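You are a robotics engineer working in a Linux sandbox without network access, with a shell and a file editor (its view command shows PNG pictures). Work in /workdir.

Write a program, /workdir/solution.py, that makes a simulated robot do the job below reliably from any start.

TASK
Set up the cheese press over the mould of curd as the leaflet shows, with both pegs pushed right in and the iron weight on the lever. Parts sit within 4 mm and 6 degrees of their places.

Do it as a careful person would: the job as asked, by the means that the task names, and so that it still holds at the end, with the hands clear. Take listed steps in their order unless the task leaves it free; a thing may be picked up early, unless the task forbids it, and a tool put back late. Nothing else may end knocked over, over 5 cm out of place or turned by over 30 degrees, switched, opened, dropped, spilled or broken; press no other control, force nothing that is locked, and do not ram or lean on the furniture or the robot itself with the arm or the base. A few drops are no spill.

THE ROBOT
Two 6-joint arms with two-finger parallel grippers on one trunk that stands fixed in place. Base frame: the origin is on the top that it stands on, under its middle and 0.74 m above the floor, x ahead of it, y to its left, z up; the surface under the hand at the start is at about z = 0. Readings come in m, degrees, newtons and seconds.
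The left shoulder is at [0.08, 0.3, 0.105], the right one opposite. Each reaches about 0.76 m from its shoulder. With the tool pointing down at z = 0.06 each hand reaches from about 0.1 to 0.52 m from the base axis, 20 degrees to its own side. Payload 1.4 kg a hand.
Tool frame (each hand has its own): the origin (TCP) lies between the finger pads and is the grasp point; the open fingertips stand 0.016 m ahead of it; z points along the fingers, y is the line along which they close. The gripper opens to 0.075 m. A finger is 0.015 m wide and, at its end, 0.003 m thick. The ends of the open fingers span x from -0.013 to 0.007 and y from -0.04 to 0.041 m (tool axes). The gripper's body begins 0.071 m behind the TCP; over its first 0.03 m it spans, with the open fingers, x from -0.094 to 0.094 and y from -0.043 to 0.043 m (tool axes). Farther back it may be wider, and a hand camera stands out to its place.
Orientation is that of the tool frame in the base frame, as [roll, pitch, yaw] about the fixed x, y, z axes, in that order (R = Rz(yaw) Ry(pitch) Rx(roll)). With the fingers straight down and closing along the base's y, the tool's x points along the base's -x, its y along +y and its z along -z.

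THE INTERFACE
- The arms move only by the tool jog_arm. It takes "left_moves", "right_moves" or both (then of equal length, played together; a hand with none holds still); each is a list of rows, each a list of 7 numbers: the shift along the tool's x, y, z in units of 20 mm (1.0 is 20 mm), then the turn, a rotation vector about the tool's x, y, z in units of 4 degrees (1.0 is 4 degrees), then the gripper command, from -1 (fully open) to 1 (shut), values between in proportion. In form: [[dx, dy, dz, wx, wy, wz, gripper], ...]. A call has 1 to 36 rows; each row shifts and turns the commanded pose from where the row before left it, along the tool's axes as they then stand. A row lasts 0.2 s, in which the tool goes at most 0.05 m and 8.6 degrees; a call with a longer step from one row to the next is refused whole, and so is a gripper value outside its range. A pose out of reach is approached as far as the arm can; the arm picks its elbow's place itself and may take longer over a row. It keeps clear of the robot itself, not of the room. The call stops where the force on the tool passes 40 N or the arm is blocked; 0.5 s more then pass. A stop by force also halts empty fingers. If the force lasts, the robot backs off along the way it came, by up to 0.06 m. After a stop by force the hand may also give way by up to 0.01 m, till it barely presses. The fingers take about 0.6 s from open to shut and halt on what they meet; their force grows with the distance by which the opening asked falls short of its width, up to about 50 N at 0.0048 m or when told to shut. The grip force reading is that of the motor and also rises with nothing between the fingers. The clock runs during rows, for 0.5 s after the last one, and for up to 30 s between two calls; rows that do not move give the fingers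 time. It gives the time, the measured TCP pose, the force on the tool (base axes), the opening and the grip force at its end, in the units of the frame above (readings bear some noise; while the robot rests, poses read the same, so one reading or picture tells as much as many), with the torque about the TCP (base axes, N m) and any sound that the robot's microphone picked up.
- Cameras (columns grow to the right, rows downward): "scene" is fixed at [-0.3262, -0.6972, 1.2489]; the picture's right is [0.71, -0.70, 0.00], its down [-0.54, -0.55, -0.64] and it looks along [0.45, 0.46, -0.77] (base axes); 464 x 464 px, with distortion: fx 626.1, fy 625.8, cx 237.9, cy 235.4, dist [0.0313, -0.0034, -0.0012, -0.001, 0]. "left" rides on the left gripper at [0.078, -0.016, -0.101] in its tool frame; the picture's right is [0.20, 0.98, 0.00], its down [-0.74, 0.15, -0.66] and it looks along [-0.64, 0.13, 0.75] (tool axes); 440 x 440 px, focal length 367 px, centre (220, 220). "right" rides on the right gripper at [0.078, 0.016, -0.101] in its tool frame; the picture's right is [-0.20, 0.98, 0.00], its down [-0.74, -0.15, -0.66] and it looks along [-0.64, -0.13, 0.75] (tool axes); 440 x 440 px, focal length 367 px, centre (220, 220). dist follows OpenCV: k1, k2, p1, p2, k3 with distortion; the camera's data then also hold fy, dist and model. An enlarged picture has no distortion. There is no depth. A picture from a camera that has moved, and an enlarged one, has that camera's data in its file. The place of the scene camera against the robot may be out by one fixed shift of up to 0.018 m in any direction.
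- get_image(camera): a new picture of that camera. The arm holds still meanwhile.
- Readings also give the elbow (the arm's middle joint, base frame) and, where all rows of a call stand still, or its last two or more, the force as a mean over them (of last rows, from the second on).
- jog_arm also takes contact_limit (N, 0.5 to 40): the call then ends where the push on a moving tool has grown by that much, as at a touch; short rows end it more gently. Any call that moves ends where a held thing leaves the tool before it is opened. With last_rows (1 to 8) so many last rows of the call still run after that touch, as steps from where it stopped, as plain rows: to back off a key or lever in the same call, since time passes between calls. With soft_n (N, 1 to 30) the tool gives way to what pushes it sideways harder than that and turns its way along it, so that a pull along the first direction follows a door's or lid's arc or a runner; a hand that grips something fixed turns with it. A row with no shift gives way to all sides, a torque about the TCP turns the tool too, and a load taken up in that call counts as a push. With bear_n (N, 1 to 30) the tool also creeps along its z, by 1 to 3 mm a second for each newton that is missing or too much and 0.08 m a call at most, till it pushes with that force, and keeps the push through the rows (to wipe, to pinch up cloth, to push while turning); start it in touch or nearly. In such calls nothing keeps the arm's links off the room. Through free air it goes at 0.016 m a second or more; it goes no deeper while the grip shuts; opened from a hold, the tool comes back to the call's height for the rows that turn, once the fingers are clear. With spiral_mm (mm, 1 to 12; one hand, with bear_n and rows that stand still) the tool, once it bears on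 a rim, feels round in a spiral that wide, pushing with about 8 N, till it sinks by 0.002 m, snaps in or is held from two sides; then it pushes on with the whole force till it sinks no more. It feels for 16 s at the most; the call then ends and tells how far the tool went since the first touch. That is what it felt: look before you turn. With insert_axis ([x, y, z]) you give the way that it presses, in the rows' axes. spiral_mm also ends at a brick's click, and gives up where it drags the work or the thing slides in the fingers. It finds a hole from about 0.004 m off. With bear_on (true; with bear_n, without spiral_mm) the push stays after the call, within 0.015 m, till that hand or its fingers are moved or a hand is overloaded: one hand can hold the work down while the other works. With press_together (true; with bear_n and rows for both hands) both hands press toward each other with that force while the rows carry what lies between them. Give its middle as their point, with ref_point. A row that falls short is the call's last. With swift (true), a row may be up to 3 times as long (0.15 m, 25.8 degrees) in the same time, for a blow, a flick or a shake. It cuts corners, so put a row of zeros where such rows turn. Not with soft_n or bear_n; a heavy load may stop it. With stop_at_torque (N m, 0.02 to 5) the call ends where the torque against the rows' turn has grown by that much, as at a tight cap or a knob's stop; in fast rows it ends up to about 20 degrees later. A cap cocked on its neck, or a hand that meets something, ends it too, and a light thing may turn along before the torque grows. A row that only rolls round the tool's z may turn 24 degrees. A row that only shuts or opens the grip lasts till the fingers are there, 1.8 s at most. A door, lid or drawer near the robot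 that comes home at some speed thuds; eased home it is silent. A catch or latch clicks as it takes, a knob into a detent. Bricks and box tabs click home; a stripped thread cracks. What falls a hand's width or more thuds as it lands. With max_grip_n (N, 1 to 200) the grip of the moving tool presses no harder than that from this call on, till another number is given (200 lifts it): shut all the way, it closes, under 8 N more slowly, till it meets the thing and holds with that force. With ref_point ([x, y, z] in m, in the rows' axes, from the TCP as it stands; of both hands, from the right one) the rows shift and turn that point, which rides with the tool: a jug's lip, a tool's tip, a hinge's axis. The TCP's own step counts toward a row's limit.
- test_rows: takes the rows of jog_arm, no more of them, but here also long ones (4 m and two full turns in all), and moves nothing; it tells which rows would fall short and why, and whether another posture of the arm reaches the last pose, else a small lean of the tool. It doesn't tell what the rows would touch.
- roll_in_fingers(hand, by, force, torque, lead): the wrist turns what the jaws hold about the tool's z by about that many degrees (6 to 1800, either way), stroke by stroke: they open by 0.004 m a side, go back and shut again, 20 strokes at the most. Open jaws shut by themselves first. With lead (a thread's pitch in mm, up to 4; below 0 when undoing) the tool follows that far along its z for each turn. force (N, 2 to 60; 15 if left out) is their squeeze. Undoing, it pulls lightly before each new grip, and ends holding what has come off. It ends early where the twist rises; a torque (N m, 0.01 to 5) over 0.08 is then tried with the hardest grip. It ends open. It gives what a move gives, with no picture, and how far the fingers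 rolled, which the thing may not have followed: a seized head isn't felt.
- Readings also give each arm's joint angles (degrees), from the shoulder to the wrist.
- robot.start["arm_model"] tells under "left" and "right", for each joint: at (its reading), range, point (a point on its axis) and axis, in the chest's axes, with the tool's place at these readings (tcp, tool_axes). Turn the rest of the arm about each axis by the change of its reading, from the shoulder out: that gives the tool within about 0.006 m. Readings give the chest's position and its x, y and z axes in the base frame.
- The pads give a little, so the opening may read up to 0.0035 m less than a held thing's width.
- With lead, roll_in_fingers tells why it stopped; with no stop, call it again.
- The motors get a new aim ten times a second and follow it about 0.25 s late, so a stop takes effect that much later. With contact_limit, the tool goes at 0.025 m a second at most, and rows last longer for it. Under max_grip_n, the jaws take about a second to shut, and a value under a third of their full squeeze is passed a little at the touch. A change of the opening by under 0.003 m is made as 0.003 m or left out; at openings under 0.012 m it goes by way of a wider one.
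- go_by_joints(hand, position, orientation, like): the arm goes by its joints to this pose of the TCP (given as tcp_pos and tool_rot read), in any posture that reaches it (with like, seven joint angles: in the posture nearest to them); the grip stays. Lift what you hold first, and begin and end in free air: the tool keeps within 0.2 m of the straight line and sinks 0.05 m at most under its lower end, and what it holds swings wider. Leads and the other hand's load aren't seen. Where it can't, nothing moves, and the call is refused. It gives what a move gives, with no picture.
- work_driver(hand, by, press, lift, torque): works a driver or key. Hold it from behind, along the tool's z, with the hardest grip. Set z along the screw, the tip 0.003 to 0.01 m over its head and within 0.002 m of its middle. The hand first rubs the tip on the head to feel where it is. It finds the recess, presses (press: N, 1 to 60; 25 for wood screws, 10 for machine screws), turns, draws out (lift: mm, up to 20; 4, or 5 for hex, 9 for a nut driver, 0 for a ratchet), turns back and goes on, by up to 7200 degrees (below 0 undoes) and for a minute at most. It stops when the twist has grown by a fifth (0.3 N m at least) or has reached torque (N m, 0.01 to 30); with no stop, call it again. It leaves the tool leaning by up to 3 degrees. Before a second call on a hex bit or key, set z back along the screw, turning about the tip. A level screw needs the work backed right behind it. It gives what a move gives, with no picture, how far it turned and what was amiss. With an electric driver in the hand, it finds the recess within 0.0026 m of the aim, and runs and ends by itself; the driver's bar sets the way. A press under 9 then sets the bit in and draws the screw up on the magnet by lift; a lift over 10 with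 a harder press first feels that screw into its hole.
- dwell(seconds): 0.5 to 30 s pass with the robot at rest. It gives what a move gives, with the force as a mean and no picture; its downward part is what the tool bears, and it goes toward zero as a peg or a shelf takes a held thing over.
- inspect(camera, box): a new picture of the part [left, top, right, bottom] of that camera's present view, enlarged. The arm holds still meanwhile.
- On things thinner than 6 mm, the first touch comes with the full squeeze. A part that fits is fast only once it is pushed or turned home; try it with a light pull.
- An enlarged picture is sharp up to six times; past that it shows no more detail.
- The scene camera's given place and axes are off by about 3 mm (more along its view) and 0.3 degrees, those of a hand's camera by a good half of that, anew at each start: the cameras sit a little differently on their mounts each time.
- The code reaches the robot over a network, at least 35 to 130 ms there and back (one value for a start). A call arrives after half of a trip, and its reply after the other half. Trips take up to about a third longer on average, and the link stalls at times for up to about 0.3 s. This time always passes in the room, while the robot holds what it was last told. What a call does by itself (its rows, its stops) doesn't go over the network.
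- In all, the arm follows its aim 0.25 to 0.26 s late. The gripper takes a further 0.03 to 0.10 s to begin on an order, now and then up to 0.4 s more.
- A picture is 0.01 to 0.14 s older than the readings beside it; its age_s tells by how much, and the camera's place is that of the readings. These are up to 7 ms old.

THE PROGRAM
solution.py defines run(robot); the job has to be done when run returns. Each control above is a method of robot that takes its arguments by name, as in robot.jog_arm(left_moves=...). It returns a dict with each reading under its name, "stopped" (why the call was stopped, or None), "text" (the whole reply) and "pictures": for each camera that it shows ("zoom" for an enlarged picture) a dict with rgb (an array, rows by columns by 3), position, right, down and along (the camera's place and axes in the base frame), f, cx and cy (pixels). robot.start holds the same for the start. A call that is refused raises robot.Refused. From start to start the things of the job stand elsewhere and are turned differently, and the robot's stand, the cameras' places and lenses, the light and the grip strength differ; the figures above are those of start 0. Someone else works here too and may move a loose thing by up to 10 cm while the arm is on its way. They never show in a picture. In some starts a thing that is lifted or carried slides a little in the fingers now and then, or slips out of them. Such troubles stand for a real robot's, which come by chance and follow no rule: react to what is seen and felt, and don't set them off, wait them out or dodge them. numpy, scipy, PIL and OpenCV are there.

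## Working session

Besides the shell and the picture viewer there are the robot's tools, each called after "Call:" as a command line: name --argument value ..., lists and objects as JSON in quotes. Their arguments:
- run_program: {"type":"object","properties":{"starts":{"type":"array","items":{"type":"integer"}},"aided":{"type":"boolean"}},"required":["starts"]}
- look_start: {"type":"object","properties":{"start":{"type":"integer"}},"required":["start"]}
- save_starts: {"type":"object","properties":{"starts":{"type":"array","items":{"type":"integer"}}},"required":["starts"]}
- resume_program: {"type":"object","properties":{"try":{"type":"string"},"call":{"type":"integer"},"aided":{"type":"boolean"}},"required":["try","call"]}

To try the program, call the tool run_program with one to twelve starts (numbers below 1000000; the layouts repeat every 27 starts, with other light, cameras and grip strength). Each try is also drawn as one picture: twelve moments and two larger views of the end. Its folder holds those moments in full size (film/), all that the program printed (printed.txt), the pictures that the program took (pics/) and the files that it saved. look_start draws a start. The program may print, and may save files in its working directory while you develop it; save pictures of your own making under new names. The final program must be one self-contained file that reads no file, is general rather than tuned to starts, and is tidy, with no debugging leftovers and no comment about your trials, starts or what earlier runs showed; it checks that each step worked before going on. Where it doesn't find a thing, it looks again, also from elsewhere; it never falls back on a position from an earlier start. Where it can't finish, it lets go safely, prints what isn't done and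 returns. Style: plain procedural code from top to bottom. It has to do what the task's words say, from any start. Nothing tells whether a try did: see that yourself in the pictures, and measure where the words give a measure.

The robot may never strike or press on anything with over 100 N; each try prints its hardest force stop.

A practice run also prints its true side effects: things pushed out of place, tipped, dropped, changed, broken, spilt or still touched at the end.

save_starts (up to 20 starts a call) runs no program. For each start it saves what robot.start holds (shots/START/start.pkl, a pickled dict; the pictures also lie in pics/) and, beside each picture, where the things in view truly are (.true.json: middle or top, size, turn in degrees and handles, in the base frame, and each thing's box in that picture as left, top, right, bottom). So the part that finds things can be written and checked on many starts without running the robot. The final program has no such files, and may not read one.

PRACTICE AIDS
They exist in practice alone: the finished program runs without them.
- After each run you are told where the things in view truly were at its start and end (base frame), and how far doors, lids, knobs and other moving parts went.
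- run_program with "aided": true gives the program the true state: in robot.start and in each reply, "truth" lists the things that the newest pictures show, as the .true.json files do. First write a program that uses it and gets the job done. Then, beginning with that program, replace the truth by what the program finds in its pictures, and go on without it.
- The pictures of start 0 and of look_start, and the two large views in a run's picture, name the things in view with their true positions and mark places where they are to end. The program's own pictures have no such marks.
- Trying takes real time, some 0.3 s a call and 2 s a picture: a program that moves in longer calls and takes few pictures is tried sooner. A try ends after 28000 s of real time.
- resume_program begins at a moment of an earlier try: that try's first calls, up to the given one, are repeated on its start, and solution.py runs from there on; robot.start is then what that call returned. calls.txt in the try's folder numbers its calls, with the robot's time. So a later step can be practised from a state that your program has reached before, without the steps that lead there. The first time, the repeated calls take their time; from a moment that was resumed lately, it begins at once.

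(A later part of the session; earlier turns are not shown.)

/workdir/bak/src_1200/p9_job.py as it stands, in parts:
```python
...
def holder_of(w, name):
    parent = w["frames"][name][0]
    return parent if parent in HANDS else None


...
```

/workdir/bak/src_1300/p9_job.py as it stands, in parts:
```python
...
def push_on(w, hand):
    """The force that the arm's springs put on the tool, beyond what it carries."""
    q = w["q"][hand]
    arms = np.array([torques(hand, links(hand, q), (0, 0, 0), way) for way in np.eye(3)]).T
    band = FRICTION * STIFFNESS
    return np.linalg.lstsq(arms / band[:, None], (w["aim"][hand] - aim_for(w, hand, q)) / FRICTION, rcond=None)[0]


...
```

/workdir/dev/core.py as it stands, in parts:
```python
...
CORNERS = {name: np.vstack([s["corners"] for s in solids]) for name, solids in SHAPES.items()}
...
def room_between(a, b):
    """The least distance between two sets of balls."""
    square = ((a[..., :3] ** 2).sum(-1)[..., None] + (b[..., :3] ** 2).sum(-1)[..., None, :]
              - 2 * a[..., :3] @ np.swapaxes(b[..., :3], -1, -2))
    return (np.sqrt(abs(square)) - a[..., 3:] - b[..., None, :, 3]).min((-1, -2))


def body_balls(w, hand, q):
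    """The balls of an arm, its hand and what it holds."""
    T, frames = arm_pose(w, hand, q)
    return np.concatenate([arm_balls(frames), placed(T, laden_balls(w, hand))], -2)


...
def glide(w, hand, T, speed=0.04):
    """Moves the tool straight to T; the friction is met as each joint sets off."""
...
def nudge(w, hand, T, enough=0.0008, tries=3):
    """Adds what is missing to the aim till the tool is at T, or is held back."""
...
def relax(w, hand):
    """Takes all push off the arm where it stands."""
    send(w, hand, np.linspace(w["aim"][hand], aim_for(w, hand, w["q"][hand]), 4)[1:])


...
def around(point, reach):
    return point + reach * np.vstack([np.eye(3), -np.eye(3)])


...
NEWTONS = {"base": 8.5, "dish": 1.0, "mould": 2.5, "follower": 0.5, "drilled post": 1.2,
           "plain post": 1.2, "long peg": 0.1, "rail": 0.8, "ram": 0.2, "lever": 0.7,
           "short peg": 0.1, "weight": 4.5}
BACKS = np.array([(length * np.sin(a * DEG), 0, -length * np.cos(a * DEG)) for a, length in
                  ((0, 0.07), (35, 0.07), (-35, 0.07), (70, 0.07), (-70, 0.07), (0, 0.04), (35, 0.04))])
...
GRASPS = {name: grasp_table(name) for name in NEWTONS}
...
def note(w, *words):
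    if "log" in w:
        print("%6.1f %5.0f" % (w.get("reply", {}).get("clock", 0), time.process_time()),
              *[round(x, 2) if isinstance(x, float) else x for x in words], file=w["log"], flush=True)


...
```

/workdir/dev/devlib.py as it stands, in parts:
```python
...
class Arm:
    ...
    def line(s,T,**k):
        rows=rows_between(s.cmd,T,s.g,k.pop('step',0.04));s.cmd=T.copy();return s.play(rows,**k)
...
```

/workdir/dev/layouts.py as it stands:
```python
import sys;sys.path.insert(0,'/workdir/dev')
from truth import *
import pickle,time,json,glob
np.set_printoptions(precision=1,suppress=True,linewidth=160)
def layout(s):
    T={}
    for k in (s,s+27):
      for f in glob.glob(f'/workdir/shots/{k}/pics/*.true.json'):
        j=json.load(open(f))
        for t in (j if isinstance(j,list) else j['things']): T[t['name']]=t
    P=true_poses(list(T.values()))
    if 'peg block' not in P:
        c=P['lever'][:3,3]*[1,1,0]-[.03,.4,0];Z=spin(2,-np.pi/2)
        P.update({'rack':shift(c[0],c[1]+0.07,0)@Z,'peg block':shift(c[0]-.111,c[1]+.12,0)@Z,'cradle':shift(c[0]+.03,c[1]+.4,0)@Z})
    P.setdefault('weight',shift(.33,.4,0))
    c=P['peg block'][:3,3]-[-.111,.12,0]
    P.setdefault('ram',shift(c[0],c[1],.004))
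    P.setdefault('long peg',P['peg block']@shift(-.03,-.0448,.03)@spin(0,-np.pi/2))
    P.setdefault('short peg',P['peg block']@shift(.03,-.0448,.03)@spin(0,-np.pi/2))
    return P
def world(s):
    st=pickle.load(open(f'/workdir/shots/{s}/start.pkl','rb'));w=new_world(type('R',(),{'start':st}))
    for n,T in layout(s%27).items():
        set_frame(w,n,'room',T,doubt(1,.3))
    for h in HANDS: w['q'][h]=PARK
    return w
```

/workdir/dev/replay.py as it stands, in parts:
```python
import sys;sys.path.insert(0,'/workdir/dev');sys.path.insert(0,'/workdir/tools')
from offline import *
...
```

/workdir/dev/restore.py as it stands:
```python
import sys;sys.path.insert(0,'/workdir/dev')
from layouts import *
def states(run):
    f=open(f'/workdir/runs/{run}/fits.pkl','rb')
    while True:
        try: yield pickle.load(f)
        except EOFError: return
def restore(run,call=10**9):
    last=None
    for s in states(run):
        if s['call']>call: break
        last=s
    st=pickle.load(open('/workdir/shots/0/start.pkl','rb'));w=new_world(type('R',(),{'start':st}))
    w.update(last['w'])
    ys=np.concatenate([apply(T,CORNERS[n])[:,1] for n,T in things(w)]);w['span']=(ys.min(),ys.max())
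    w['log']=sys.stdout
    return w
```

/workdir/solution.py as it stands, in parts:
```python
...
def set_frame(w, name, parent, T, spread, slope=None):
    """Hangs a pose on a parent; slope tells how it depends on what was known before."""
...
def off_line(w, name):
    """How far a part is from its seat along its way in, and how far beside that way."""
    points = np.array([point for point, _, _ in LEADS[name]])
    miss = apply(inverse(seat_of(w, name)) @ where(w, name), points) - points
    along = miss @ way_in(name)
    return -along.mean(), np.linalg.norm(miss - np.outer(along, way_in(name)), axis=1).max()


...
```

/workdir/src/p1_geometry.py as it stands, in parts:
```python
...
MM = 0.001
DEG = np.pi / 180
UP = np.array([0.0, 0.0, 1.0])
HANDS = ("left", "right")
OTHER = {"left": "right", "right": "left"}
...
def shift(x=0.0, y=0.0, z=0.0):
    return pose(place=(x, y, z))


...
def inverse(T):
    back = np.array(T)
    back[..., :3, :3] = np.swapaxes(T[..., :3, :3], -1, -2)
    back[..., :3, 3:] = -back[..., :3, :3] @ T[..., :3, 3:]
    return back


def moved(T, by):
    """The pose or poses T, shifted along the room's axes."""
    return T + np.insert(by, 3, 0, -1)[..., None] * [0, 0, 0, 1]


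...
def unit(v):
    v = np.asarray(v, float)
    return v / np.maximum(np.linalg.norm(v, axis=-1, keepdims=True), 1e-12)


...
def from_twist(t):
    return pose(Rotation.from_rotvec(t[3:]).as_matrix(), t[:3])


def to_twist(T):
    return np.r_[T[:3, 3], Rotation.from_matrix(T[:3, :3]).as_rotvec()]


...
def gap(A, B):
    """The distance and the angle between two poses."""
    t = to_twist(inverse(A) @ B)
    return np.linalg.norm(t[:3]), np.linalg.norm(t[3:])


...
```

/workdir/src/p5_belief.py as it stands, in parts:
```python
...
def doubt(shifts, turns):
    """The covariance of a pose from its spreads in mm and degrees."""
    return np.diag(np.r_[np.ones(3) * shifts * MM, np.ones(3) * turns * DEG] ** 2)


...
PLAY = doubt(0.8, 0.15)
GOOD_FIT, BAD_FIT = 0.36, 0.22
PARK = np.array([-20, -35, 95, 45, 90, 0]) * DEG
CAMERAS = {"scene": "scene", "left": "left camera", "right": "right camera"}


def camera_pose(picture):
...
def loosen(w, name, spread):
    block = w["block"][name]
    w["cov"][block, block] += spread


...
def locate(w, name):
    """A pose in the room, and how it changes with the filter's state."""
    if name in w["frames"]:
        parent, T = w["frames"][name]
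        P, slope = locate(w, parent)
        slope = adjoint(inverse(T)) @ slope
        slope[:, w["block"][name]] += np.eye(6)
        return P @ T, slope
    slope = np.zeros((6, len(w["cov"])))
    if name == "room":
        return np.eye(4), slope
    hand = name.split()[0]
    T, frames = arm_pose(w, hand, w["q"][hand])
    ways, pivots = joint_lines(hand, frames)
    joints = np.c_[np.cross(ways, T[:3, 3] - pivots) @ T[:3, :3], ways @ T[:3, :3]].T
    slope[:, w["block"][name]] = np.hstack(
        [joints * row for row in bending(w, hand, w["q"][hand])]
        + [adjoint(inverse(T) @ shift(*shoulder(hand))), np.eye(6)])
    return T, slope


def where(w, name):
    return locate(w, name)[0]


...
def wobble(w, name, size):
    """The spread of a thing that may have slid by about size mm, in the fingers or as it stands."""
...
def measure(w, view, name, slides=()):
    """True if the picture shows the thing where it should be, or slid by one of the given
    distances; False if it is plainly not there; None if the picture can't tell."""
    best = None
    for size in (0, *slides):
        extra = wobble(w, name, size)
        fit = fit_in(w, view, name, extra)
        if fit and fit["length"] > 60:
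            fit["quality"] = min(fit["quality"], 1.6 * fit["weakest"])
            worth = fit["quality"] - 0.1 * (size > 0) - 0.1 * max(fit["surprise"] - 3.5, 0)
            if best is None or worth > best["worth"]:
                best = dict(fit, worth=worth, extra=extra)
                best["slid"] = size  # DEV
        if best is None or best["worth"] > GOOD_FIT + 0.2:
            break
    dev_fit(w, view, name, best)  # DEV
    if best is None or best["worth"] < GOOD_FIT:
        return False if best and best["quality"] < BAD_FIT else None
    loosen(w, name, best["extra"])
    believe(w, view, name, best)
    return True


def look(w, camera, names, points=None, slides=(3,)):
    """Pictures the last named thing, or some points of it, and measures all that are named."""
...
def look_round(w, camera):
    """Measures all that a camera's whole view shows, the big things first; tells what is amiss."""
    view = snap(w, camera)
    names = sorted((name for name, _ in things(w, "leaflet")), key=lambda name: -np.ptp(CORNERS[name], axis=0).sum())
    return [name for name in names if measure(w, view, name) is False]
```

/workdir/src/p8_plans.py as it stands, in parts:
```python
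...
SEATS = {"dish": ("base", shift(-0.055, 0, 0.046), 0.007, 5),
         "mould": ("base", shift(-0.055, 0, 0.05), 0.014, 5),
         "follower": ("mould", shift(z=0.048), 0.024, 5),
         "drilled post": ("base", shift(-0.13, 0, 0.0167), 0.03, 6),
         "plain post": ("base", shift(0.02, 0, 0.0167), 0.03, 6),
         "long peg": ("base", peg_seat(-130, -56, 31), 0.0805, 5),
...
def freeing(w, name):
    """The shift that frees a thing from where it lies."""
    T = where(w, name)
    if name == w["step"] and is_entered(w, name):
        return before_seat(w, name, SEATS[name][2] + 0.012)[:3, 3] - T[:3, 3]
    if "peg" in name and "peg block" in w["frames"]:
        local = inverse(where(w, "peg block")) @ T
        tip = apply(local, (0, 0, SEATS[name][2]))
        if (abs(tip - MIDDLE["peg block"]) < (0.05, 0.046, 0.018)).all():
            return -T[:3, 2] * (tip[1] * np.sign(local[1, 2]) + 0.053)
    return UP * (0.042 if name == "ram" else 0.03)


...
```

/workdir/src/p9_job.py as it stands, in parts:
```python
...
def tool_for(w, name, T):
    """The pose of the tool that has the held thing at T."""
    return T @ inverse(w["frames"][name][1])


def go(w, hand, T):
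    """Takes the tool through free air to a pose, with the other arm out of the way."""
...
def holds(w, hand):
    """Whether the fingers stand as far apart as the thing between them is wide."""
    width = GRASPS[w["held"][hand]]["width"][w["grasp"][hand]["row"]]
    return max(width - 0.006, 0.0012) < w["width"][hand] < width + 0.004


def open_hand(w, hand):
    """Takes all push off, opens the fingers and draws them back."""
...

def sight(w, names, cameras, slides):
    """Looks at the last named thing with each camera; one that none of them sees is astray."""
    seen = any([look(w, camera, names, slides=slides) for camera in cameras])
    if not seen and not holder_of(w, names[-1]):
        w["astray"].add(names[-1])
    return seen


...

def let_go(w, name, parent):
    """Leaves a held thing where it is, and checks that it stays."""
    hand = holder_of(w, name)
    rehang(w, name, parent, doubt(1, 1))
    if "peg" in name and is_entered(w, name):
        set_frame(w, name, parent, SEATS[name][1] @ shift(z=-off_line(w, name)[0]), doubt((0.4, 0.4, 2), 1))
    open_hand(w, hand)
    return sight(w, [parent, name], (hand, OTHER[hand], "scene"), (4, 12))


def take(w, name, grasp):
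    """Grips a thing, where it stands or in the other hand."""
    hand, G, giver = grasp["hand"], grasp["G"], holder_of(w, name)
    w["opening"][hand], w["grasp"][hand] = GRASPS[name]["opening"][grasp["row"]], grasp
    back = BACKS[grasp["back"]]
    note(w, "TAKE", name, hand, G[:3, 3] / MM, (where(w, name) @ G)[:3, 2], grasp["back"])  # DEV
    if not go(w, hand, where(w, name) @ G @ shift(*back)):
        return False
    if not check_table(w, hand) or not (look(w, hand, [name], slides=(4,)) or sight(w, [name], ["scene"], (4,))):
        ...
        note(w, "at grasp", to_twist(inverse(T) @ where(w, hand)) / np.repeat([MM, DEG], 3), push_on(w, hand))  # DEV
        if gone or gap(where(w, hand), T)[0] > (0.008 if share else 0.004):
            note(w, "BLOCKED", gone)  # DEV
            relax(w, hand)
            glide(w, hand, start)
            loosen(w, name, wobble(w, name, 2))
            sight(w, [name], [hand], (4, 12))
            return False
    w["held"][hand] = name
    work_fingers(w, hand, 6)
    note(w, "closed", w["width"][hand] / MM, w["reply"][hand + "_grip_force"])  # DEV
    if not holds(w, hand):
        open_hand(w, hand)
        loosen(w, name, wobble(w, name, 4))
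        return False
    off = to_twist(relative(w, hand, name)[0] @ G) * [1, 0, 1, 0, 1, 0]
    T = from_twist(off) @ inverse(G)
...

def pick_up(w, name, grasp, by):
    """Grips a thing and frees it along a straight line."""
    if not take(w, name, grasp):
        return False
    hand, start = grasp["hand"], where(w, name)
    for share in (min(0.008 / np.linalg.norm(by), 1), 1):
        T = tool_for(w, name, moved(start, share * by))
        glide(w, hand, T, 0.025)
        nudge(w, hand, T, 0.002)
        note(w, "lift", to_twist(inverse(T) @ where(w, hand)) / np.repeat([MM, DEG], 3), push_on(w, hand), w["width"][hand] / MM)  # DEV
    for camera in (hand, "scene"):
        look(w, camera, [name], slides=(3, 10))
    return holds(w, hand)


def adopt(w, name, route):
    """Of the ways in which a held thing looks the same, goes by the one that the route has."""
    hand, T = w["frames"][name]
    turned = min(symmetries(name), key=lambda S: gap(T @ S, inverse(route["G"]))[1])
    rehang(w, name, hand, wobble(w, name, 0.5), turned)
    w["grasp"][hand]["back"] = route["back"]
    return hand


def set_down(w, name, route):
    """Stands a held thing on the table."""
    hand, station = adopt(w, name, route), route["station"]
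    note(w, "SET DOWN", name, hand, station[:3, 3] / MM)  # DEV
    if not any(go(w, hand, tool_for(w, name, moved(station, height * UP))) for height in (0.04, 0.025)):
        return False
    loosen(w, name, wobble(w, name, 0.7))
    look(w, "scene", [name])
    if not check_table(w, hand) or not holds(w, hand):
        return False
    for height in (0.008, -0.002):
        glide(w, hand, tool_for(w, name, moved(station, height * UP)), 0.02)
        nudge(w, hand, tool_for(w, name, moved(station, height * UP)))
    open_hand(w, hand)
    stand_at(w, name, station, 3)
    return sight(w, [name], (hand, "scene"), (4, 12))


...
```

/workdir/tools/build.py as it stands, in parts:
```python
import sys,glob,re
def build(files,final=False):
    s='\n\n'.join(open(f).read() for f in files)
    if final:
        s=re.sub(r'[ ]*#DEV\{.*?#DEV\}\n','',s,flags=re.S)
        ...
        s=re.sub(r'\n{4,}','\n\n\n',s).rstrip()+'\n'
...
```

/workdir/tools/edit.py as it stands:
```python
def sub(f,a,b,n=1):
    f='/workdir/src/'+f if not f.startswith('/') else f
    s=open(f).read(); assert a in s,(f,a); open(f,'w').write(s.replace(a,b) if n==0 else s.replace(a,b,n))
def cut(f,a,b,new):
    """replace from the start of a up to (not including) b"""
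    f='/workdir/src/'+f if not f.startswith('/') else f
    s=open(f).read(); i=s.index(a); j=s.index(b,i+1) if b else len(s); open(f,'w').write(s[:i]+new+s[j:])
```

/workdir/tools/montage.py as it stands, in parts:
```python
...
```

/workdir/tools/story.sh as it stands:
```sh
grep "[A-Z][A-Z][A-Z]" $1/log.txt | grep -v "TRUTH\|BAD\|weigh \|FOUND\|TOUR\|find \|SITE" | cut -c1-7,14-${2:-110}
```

View /workdir/v/a.png

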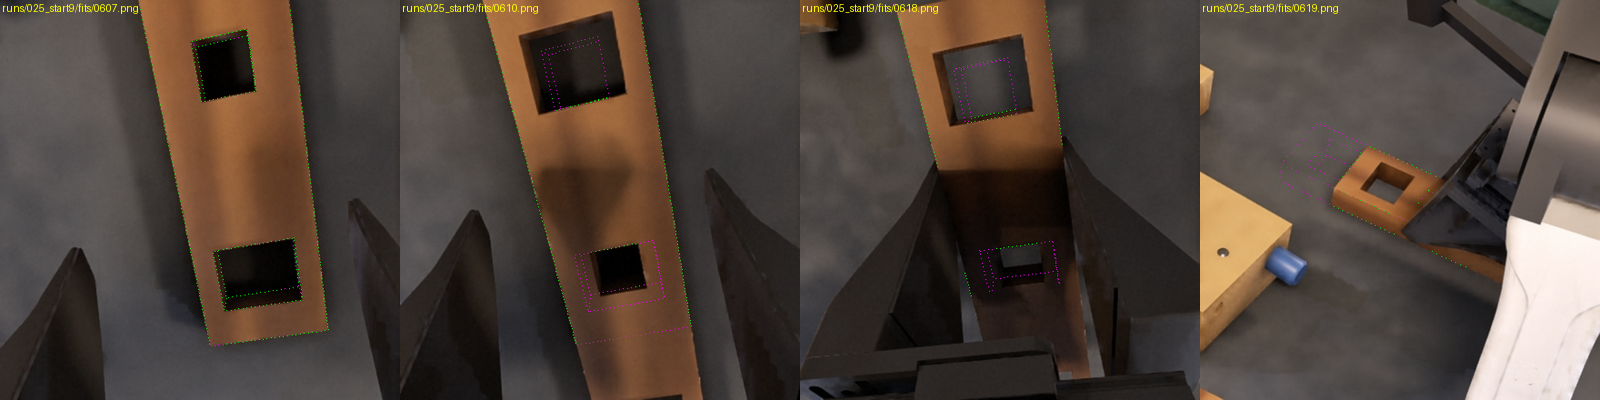

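```bash
cd /workdir; cat > /tmp/e3.py <<'EOF'
import sys; sys.path.insert(0,'/workdir/tools')
from edit import sub,cut
sub('p5_belief.py','''GOOD_FIT, BAD_FIT = 0.36, 0.22
''','''GOOD_FIT, BAD_FIT = 0.36, 0.22
# How far things are looked for, in mm; the far slide is only along their length.
FAR = 45
ANY_SLIDE = (4, 12, FAR)
''')
sub('p5_belief.py','''    parent, T = w["frames"][name]
    if parent in HANDS:
        about, spread''','''    parent, T = w["frames"][name]
    if size == FAR:
        return wobble(w, name, 2) + doubt(FAR * np.eye(3)[np.ptp(CORNERS[name], axis=0).argmax()], 0)
    if parent in HANDS:
        about, spread''')
sub('p5_belief.py','''fit["quality"] - 0.1 * (size > 0) - 0.1 *''','''fit["quality"] - 0.1 * (size > 0) - 0.12 * (size == FAR) - 0.1 *''')
sub('p5_belief.py','''    return [name for name in names if measure(w, view, name) is False]''','''    loose = [name for name in names if name in NEWTONS and w["frames"][name][0] in ("room", *HANDS)]
    return [name for name in names if measure(w, view, name, [FAR] * (name in loose)) is False and name in loose]''')
sub('p5_belief.py','''the big things first; tells what is amiss."""''','''the big things first; tells which loose ones are amiss."""''')
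cut('p9_job.py','def sight(','def let_go(','''def sight(w, names, cameras):
    """Looks at the last named thing with each camera; one that none of them sees is astray."""
    seen = any([look(w, camera, names, slides=ANY_SLIDE) for camera in cameras])
    if not seen and not holder_of(w, names[-1]):
        w["astray"].add(names[-1])
    return seen


def check_table(w, camera):
    """Looks round, and notes loose things that are gone from their places; False if there are any."""
    for name in look_round(w, camera):
        if look(w, camera, [name], slides=ANY_SLIDE) is False:
            sight(w, [name], [other for other in CAMERAS if other != camera])
    return not w["astray"]


''')
sub('p9_job.py','''    return sight(w, [parent, name], (hand, OTHER[hand], "scene"), (4, 12))''','''    return sight(w, [parent, name], (hand, OTHER[hand], "scene"))''')
sub('p9_job.py','''    return sight(w, [name], (hand, "scene"), (4, 12))''','''    return sight(w, [name], (hand, "scene"))''')
cut('p9_job.py','def take(w','    w["held"][hand] = name','''def approach(w, name, grasp):
    """Takes the open fingers round a thing, watching it on the way; False if it moves or is hit."""
    hand, G, back = grasp["hand"], grasp["G"], BACKS[grasp["back"]]
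    first = where(w, name) @ G
    if not go(w, hand, first @ shift(*back)) or not check_table(w, hand):
        return False
    if not (look(w, hand, [name], slides=ANY_SLIDE) or sight(w, [name], ["scene"])):
        return False
    if gap(first, where(w, name) @ G)[0] > 0.02:
        return False
    start = where(w, hand)
    for share in (0.45, 0):
        T = where(w, name) @ G @ shift(*share * back)
        if glide(w, hand, T):
            nudge(w, hand, T, 0.002 if share else 0.001)
        seen = share == 0 or look(w, hand, [name], around(G[:3, 3], 0.06), (3, FAR))
        if seen is None:
            seen = look(w, "scene", [name], slides=ANY_SLIDE)
        off = gap(where(w, hand), where(w, name) @ G @ shift(*share * back))[0]
        note(w, "at grasp", to_twist(inverse(T) @ where(w, hand)) / np.repeat([MM, DEG], 3), push_on(w, hand))  # DEV
        if seen is False or off > (0.009 if share else 0.004):
            note(w, "BLOCKED", seen, off / MM)  # DEV
            relax(w, hand)
            glide(w, hand, start)
            loosen(w, name, wobble(w, name, 2))
            sight(w, [name], [hand])
            return False
    return True


def take(w, name, grasp):
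    """Grips a thing, where it stands or in the other hand."""
    hand, G, giver = grasp["hand"], grasp["G"], holder_of(w, name)
    w["opening"][hand], w["grasp"][hand] = GRASPS[name]["opening"][grasp["row"]], grasp
    note(w, "TAKE", name, hand, G[:3, 3] / MM, (where(w, name) @ G)[:3, 2], grasp["back"])  # DEV
    if not approach(w, name, grasp):
        return False
''')
cut('p9_job.py','def pick_up(','def adopt(','''def straightened(w, name):
    """The pose of a thing; a peg that hangs askew in a hole is set square to it."""
    T, by = where(w, name), freeing(w, name)
    if "peg" not in name or T[:3, 2] @ unit(by) > -0.97:
        return T
    mouth = shift(z=SEATS[name][2] - np.linalg.norm(by) + 0.018)
    return T @ mouth @ from_twist(np.r_[0, 0, 0, np.cross(unit(by), T[:3, 2]) @ T[:3, :3]]) @ inverse(mouth)


def draw(w, name, start, by):
    """Shifts a held thing straight from its place, and eases it to each side in turn where it sticks."""
    hand, way, length = holder_of(w, name), unit(by), np.linalg.norm(by)
    side = unit(np.cross(way, UP) + (0, 1e-3, 0))
    for aside in 0.002 * np.array([0 * side, np.cross(side, way), side, -side, np.cross(way, side)]):
        done = max((where(w, name) - start)[:3, 3] @ way, 0)
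        for far in np.unique(np.minimum(done + np.array([0.008, 0.03, 1]), length)):
            T = tool_for(w, name, moved(start, far * way + aside))
            glide(w, hand, T, 0.025)
            nudge(w, hand, T, 0.002)
            note(w, "lift", to_twist(inverse(T) @ where(w, hand)) / np.repeat([MM, DEG], 3), push_on(w, hand), w["width"][hand] / MM)  # DEV
            if (T - where(w, hand))[:3, 3] @ way > 0.0045 and holds(w, hand):
                note(w, "STUCK", name)  # DEV
                relax(w, hand)
                break
        else:
            return True
    return False


def pick_up(w, name, grasp, by):
    """Grips a thing and frees it along a straight line."""
    hand, parent = grasp["hand"], w["frames"][name][0]
    if not take(w, name, grasp):
        return False
    if not draw(w, name, straightened(w, name), by):
        w["shunned"][hand] += (w["q"][hand],)
        let_go(w, name, "peg block" if parent == "room" and "peg" in name else parent)
        return False
    for camera in (hand, "scene"):
        look(w, camera, [name], slides=ANY_SLIDE)
    return holds(w, hand)


''')
sub('p9_job.py','''    look(w, "scene", [name])
    return take(w, name, route["next"])''','''    look(w, "scene", [name], slides=ANY_SLIDE)
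    return take(w, name, route["next"])''')
sub('p8_plans.py','''            return -T[:3, 2] * (tip[1] * np.sign(local[1, 2]) + 0.053)''','''            return -where(w, "peg block")[:3, 1] * (tip[1] + 0.053 * np.sign(local[1, 2]))''')
EOF
python3 /tmp/e3.py; grep -n "sight(w" src/*.py | grep -v in_sight; sed -n '/^def let_go/,/^def approach/p' src/p9_job.py; sed -n '/^def unit/,/^def /p' src/p1_geometry.py
```

```text
src/p9_job.py:34:def sight(w, names, cameras):
src/p9_job.py:46:            sight(w, [name], [other for other in CAMERAS if other != camera])
src/p9_job.py:57:    return sight(w, [parent, name], (hand, OTHER[hand], "scene"))
src/p9_job.py:66:    if not (look(w, hand, [name], slides=ANY_SLIDE) or sight(w, [name], ["scene"])):
src/p9_job.py:85:            sight(w, [name], [hand])
src/p9_job.py:182:    return sight(w, [name], (hand, "scene"))
def let_go(w, name, parent):
    """Leaves a held thing where it is, and checks that it stays."""
    hand = holder_of(w, name)
    rehang(w, name, parent, doubt(1, 1))
    if "peg" in name and is_entered(w, name):
        set_frame(w, name, parent, SEATS[name][1] @ shift(z=-off_line(w, name)[0]), doubt((0.4, 0.4, 2), 1))
    open_hand(w, hand)
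    return sight(w, [parent, name], (hand, OTHER[hand], "scene"))


def approach(w, name, grasp):
def unit(v):
    v = np.asarray(v, float)
    return v / np.maximum(np.linalg.norm(v, axis=-1, keepdims=True), 1e-12)


def axes(z, y, place=(0, 0, 0)):
```

```bash
cd /workdir; cat > /tmp/e4.py <<'EOF'
import sys; sys.path.insert(0,'/workdir/tools')
from edit import sub,cut
sub('p9_job.py','''        set_frame(w, name, parent, SEATS[name][1] @ shift(z=-off_line(w, name)[0]), doubt((0.4, 0.4, 2), 1))
    open_hand(w, hand)
    return sight(w, [parent, name], (hand, OTHER[hand], "scene"))''','''        parent, seat = SEATS[name][:2]
        set_frame(w, name, parent, seat @ shift(z=-off_line(w, name)[0]), doubt((0.4, 0.4, 2), 1))
    open_hand(w, hand)
    return sight(w, [name] if parent == "room" else [parent, name], (hand, OTHER[hand], "scene"))''')
sub('p9_job.py','''let_go(w, name, "peg block" if parent == "room" and "peg" in name else parent)''','''let_go(w, name, parent)''')
EOF
python3 /tmp/e4.py; python3 tools/build.py dev; python3 tools/lint.py solution.py; python3 - <<'EOF'
import glob,re,numpy as np
for f in sorted(glob.glob('/workdir/runs/02[345]_*/log.txt')):
    name=None
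    for l in open(f,errors='ignore'):
        if ' TAKE ' in l: name=l.split('TAKE ')[1][:12]
        if ' lift [' in l:
            v=np.array(re.findall(r'-?\d+\.?\d*',l.split('lift')[1]),float)
            if np.linalg.norm(v[:3])>3.5: print(f[14:25],name,l[:110].rstrip())
EOF
```

```text
unused local dev_record T
unused: ['dev_place', 'run']
023_start4/ plain post r  554.4   291 lift [ 4.8 -1.9  1.6  0.5  0.2 -0.6] [ 1.1 -0.1  1.3] 29.6
023_start4/ long peg rig  963.0   480 lift [6.5 0.6 1.2 0.3 1.2 0.2] [-0.8 -0.3  1.4] 16.6
024_start1/ plain post r  681.6   313 lift [-4.3  1.2 -0.5  0.  -0.1 -0.2] [ 0.1 -0.2 -0. ] 23.6
024_start1/ long peg rig 1003.1   379 lift [-0.9  4.2  1.4 -0.7 -0.1  0.1] [-3.4 -5.2  5.6] 16.5
024_start8/ long peg rig  877.6   434 lift [-2.8 -1.3  3.5 -0.  -0.1 -0.1] [-6.   1.1  6.3] 16.6
025_start10 drilled post  600.0   312 lift [ 6.5  1.1 -0.3  0.   0.7 -0.2] [-0.   0.1  1.1] 23.5
025_start13 rail left [-  955.8   255 lift [0.5 0.3 4.2 0.1 0.3 0.1] [-0.1 -1.  -0.1] 47.8
025_start33 dish right [  250.8   277 lift [ 0.9 -1.4 -3.9 -0.   0.  -0.1] [ 0.2 -0.2  0.1] 4.8
025_start5/ long peg rig  734.6   307 lift [-6.  -0.4 -1.5 -0.1 -2.   0.1] [-6.  -1.3 -7.9] 16.6
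025_start5/ long peg rig  736.6   307 lift [-32.8  -0.3 -10.2   0.2  -7.    1. ] [ -9.1  -1.8 -10.3] 16.7
```

```bash
cd /workdir; for s in 33 0 10 13; do echo == $s; sh tools/story.sh runs/025_start$s 100 | grep -a "CAUGHT\|BLOCKED\|LOST\|SEEK\|STOPPED\|SHORT\|GOAL\|GLIDE\|CHECK\|SHOVE" | sed 's/  */ /g' ; done
```

```text
== 33
1293.0 BLOCKED False
1390.6 BLOCKED False
1516.0 CHECK dish [-1. 0.3 -0.2 -0.1 0. -0.2] True
1516.0 CHECK mould [-0.4 -0.5 0.3 -0.1 -0. 0.7] True
1516.0 CHECK follower [-0.1 -0.6 0.2 -0.2 0. -0.3] True
1516.0 CHECK drilled post [ 0.1 0.1 1. -0.2 0.5 -0. ] True
1516.0 CHECK plain post [-0.1 0.1 0.2 -0.1 0.2 -0.3] True
1516.0 CHECK long peg [-0.4 -0.7 1.1 -0.2 0.1 0.1] True
1516.0 CHECK rail [-0.5 -0.4 0.6 -0. 0.3 -0.1] True
1516.0 CHECK ram [-0.4 0.3 -1. -0.1 0.3 0.1] True
1516.0 CHECK lever [-0.1 0. -2.8 0.1 1.7 -0.1] True
1516.0 CHECK short peg [ 0.6 -0.5 1.4 -0.2 0.7 0.5] True
1516.0 CHECK weight [ 0. -0.5 -0.1 -0.1 0.2 0.2] True
== 0
 228.8 BLOCKED False
 676.9 BLOCKED False
1144.6 BLOCKED False
1472.6 CHECK dish [ 1.1 0. 0. -0. -0. 0.4] True
1472.6 CHECK mould [ 0.3 0.1 0.1 -0. 0. 0.4] True
1472.6 CHECK follower [ 0.2 0.3 0.4 -0. -0.1 -0.3] True
1472.6 CHECK drilled post [-0.2 0.3 0.8 0.1 0.2 0. ] True
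1472.6 CHECK plain post [-0.5 -0.2 -0.1 0.1 0.1 -0.2] True
1472.6 CHECK long peg [-0.3 -0.4 1.1 0.2 -0. 0.1] True
1472.6 CHECK rail [-0.6 0.1 0.3 0.1 0.4 0.2] True
1472.6 CHECK ram [-0.6 -0.4 -0.9 -0. 0.5 -0.3] True
1472.6 CHECK lever [-1.1 0.1 -3.1 0. 1.8 -0.1] True
1472.6 CHECK short peg [ 0.2 -0.3 -0.7 0. -0.8 0.1] True
1472.6 CHECK weight [-0.2 -0. 0.1 0. 0.2 0.2] True
== 10
 598.4 STOPPED stopped in row 1 (left hand): the arm was blocked; the commanded pose is now th
 805.7 CAUGHT plain post
1649.1 CHECK dish [-1.2 0.7 0. -0.1 0. -0. ] True
1649.1 CHECK mould [-0.4 -0.1 0. -0.2 -0. -0.2] True
1649.1 CHECK follower [-0.5 -0.1 0.2 0.1 0.1 -0.1] True
1649.1 CHECK drilled post [-0.7 0.2 1.2 0.2 0.5 -0.1] True
1649.1 CHECK plain post [-0.9 -0.1 0.3 0. 0.2 -0.4] True
1649.1 CHECK long peg [ 0.4 -0.4 1.3 -0.2 0.4 0. ] True
1649.1 CHECK rail [-0.2 1. 0.8 -0.1 0.4 -0.1] True
1649.1 CHECK ram [ 0.1 0.8 -1.1 0.4 0.1 -0.4] True
1649.1 CHECK lever [-0.1 0.4 -3.2 0.1 1.7 -0.1] True
1649.1 CHECK short peg [ 0.6 -0.4 1.8 -0. -0.4 0.1] True
1649.1 CHECK weight [-0.6 -0.2 -0.1 -0.1 0.2 0.2] True
== 13
1081.9 BLOCKED False
1643.2 CHECK dish [-1. -0.2 -0. -0.1 -0.1 -0.1] True
1643.2 CHECK mould [ 0.6 -1.4 0.2 -0.1 0. -0.4] True
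1643.2 CHECK follower [ 0.2 0.2 0.2 -0.2 -0.1 -0.3] True
1643.2 CHECK drilled post [ 0.1 0.6 0.9 -0.1 0.1 -0.3] True
1643.2 CHECK plain post [-0.3 0.3 0.1 -0. -0.1 -0.7] True
1643.2 CHECK long peg [-0.1 -0.2 1.5 0.1 0.6 0.6] True
1643.2 CHECK rail [-0.3 0.3 0.5 -0.1 0.1 -0.2] True
1643.2 CHECK ram [-0.8 0.3 -0.7 0.2 0.8 0.5] True
1643.2 CHECK lever [-0.4 0.3 -2.8 0.2 1.6 -0.1] True
1643.2 CHECK short peg [ 0.1 -0.2 1.5 0.3 -0.3 -0.1] True
1643.2 CHECK weight [-0.5 -0.4 0. -0.1 0.3 -0.6] True
```

```bash
cd /workdir; awk '$1>=575 && $1<=602' runs/025_start10/log.txt | grep -a -v " fit " | cut -c1-250; for p in "33 1293.0" "33 1390.6" "0 228.8" "0 676.9" "0 1144.6" "13 1081.9"; do set -- $p; echo == $p; grep -a -v " fit [0-9]" runs/025_start$1/log.txt | grep -a -B5 "^ *$2 .*BLOCKED" | grep -a "TAKE\|at grasp\|BAD" | cut -c1-130; done
```

```text
 575.9   311 arrived right [-0.1 -0.1  0.1 -0.2  0.3 -0.4]
 575.9   311 path left 0.04 3
 582.7   311 arrived left [-0.1  0.6  0.4 -0.7 -0.   0.3]
 585.7   312 at grasp [ 1.2  1.5 -0.9  0.1 -0.4  0. ] [ 1.1 -3.7 -1.7]
 590.0   312 at grasp [ 1.  -0.4  0.6 -0.1 -0.1  0.1] [ 0.4 -1.8 -0.4]
 592.0   312 closed 23.5 52.2
 595.3   312 lift [ 1.8  0.4  0.3 -0.1  0.  -0. ] [-0.8  1.4 -0.1] 23.5
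 598.4   312 STOPPED stopped in row 1 (left hand): the arm was blocked; the commanded pose is now the measured one
 600.0   312 lift [ 6.5  1.1 -0.3  0.   0.7 -0.2] [-0.   0.1  1.1] 23.5
 600.0   312 ROUTE drilled post 3.26 0 0
 600.0   312 PUT IN drilled post left [ 0.3 -1.   0. ] [ 84.8 -43.  161.3 -33.5 101.    6.9]
 600.0   314 path left 0.04 4
== 33 1293.0
1279.3   444 TAKE lever right [52.  -6.  22.2] [ 1. -0. -0.] 1
1291.1   445 at grasp [ 0.9 -0.4 -0.3  0.1 -0.1  0.2] [-3.2 -0.7  0.4]
1293.0   445 at grasp [14.6  5.2 -5.6 -0.7  4.6  0.6] [10.1 -0.7 -0.2]
== 33 1390.6
1386.4   452 at grasp [ 0.4  0.9  2.  -0.1  0.1  0.3] [-0.2 -0.3  1. ]
1390.6   452 at grasp [ 3.3 -0.1  3.  -0.1  0.3 -0.1] [-0.3 -1.   1.5]
== 0 228.8
 226.1   190 at grasp [-0.9 -1.3  0.3  0.1 -0.1  0.4] [-0.  -0.2 -2.7]
 228.8   190 at grasp [ 0.4 -1.3 -5.7 -0.  -0.1  0.1] [  0.5  -1.2 -10.1]
== 0 676.9
 672.6   254 at grasp [-2.6 -0.2  0.2  0.2  0.2  0.4] [ 1.3 -0.9 -3.1]
 676.9   254 at grasp [-1.6 -2.3  4.8  0.5 -0.2  0.2] [-0.1  0.3  1.3]
== 0 1144.6
1142.7   322 at grasp [ 1.5  0.3  0.9  0.   0.2 -0.2] [0.6 0.2 0.9]
1144.6   322 at grasp [-2.5  0.9 -6.6 -0.4 -0.2 -0. ] [ 2.1  0.3 -8.1]
== 13 1081.9
1077.6   265 at grasp [ 0.7 -0.8  0.2 -0.   0.2  0.1] [ 1.9 -1.3 -2.8]
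1081.9   265 at grasp [ 6.3  2.3  2.5 -0.4  0.7  0.8] [ 0.6 -0.6  0.1]
```

```bash
cd /workdir; for p in "33 1279 1297" "0 215 232" "0 1130 1148"; do set -- $p; echo == $p; awk -v a=$2 -v b=$3 '$1>=a && $1<=b' runs/025_start$1/log.txt | grep -a -v "scene\|arrived\|path" | tail -14| cut -c1-120; done; grep -a TAKE runs/025_start0/log.txt | awk '$1>200 && $1<240 || $1>1100 && $1<1150'
```

```text
== 33 1279 1297
1279.3   444 line up short peg [43.3  0.2] 0.52
1279.3   444 TAKE lever right [52.  -6.  22.2] [ 1. -0. -0.] 1
1286.9   445    fit 952 right base q0.86 s0.1 n108 
1286.9   445    fit 952 right lever q0.77 s0.9 n1101 
1286.9   445    fit 952 right plain post q0.72 s1.5 n751 
1286.9   445    fit 952 right rail q0.76 s0.6 n741 
1286.9   445    fit 952 right ram q0.77 s0.8 n69 
1286.9   445    fit 953 right lever q0.73 s1.3 n1332 
1291.1   445    fit 957 right lever q0.78 s1.2 n1530 
1291.1   445 at grasp [ 0.9 -0.4 -0.3  0.1 -0.1  0.2] [-3.2 -0.7  0.4]
1293.0   445 at grasp [14.6  5.2 -5.6 -0.7  4.6  0.6] [10.1 -0.7 -0.2]
1293.0   445 BLOCKED False
1296.8   445    fit 961 right lever q0.78 s1.4 n1287 
1296.8   445 TAKE lever right [-20.1  -4.6  22.2] [0.9 0.3 0. ] 0
== 0 215 232
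 223.5   189    fit 154 left base q0.78 s1.0 n1161 
 223.5   190    fit 154 left peg block q0.75 s1.0 n154 
 223.5   190    fit 154 left long peg q0.74 s0.4 n93 
 223.5   190    fit 155 left base q0.78 s0.5 n1161 
 226.1   190    fit 157 left base q0.76 s0.6 n1104 
 226.1   190 at grasp [-0.9 -1.3  0.3  0.1 -0.1  0.4] [-0.  -0.2 -2.7]
 228.8   190 at grasp [ 0.4 -1.3 -5.7 -0.  -0.1  0.1] [  0.5  -1.2 -10.1]
 228.8   190 BLOCKED False
== 0 1130 1148
1137.9   322    fit 863 right rack q0.86 s0.3 n342 
1137.9   322    fit 863 right peg block q0.84 s0.6 n699 
1137.9   322    fit 863 right short peg q0.80 s0.9 n213 
1137.9   322    fit 864 right short peg q0.76 s0.4 n843 
1142.7   322    fit 869 right short peg q0.85 s0.7 n327 
1142.7   322 at grasp [ 1.5  0.3  0.9  0.   0.2 -0.2] [0.6 0.2 0.9]
1144.6   322 at grasp [-2.5  0.9 -6.6 -0.4 -0.2 -0. ] [ 2.1  0.3 -8.1]
1144.6   322 BLOCKED False
 232.6   191 TAKE base left [ 23.3 -34.   54.7] [ 0.  -0.2 -1. ] 0
1116.3   322 TAKE short peg right [ -0.   -9.8 -17.8] [ 0.2 -0.  -1. ] 0
1148.2   330 TAKE short peg right [ -0.  -11.4 -22.5] [ 0.2 -0.  -1. ] 0
```

```bash
cd /workdir; grep -a "TAKE base" runs/025_start0/log.txt; python3 tools/montage.py v/a.png 3 440 runs/025_start33/fits/0957.png runs/025_start0/fits/0157.png runs/025_start0/fits/0869.png; python3 - <<'EOF'
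import sys;sys.path.insert(0,'/workdir/dev')
from restore import *
np.set_printoptions(precision=1,suppress=True)
w=restore('025_start33',957)
print(w['q']['right']/DEG, w['q']['left']/DEG, where(w,'right')[:3]*[1,1,1,1000], where(w,'left')[:3]*[1,1,1,1000],sep='\n')
print(room_between(body_balls(w,'right',w['q']['right']),body_balls(w,'left',w['q']['left']))*1000)
EOF
```

```text
 179.7   189 TAKE base left [ 23.3 -34.   54.7] [ 0.  -0.2 -1. ] 0
 232.6   191 TAKE base left [ 23.3 -34.   54.7] [ 0.  -0.2 -1. ] 0
[ 34.9 -46.1 164.1 -26.  129.   94. ]
[ 39.4 -18.4 150.6 -45.7  46.6 -89.2]
[[   0.     0.     1.   337.8]
 [   1.    -0.1   -0.  -182.5]
 [   0.1    1.    -0.   226.2]]
[[  1.    0.    0.1 308.9]
 [  0.1   0.   -1.   -4.8]
 [ -0.    1.    0.  233.5]]
79.44066426071382
```

View /workdir/v/a.png

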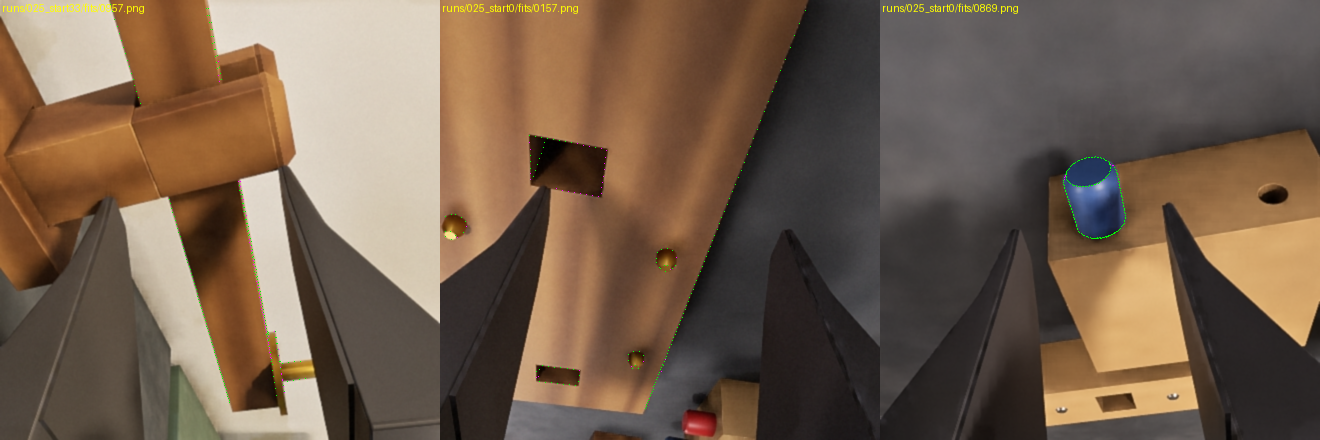

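```bash
cd /workdir; cat > /tmp/e5.py <<'EOF'
import sys; sys.path.insert(0,'/workdir/tools')
from edit import sub,cut
sub('p9_job.py','''    for share in (0.45, 0):
        T = where''','''    for share in (0.45, 0.2, 0):
        T = where''')
sub('p9_job.py','''        seen = share == 0 or look(''','''        seen = share < 0.4 or look(''')
sub('p9_job.py','''        if seen is False or off > (0.009 if share else 0.004):''','''        if seen is False or off > 0.004 + 0.012 * share:''')
sub('p9_job.py','''            if (T - where(w, hand))[:3, 3] @ way > 0.0045 and holds(w, hand):''','''            if (T - where(w, hand))[:3, 3] @ way > 0.0045 and np.linalg.norm(push_on(w, hand)) > 4:''')
sub('p9_job.py','''        note(w, "at grasp", to_twist''','''        note(w, "at grasp", share, to_twist''')
EOF
python3 /tmp/e5.py; python3 tools/build.py dev; python3 tools/lint.py solution.py
cat > tools/events.sh <<'EOF'
for d in runs/$1_*; do echo "== ${d#runs/} $(tail -1 $d/printed.txt | cut -c1-80)"; grep -a "CAUGHT\|BLOCKED\|LOST\|SEEK\|STOPPED\|SHORT\|GOAL\|GLIDE\|CHECK.*False\|RESULT.*False\|SHOVE\|STUCK\|slid 45\|FELL" $d/log.txt | grep -a -v "BAD" | cut -c1-7,14-${2:-70} | sed 's/  */ /g' | head -${3:-14} | tr '\n' ';'; echo; done
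EOF
```

```text
unused local dev_record T
unused: ['dev_place', 'run']
```

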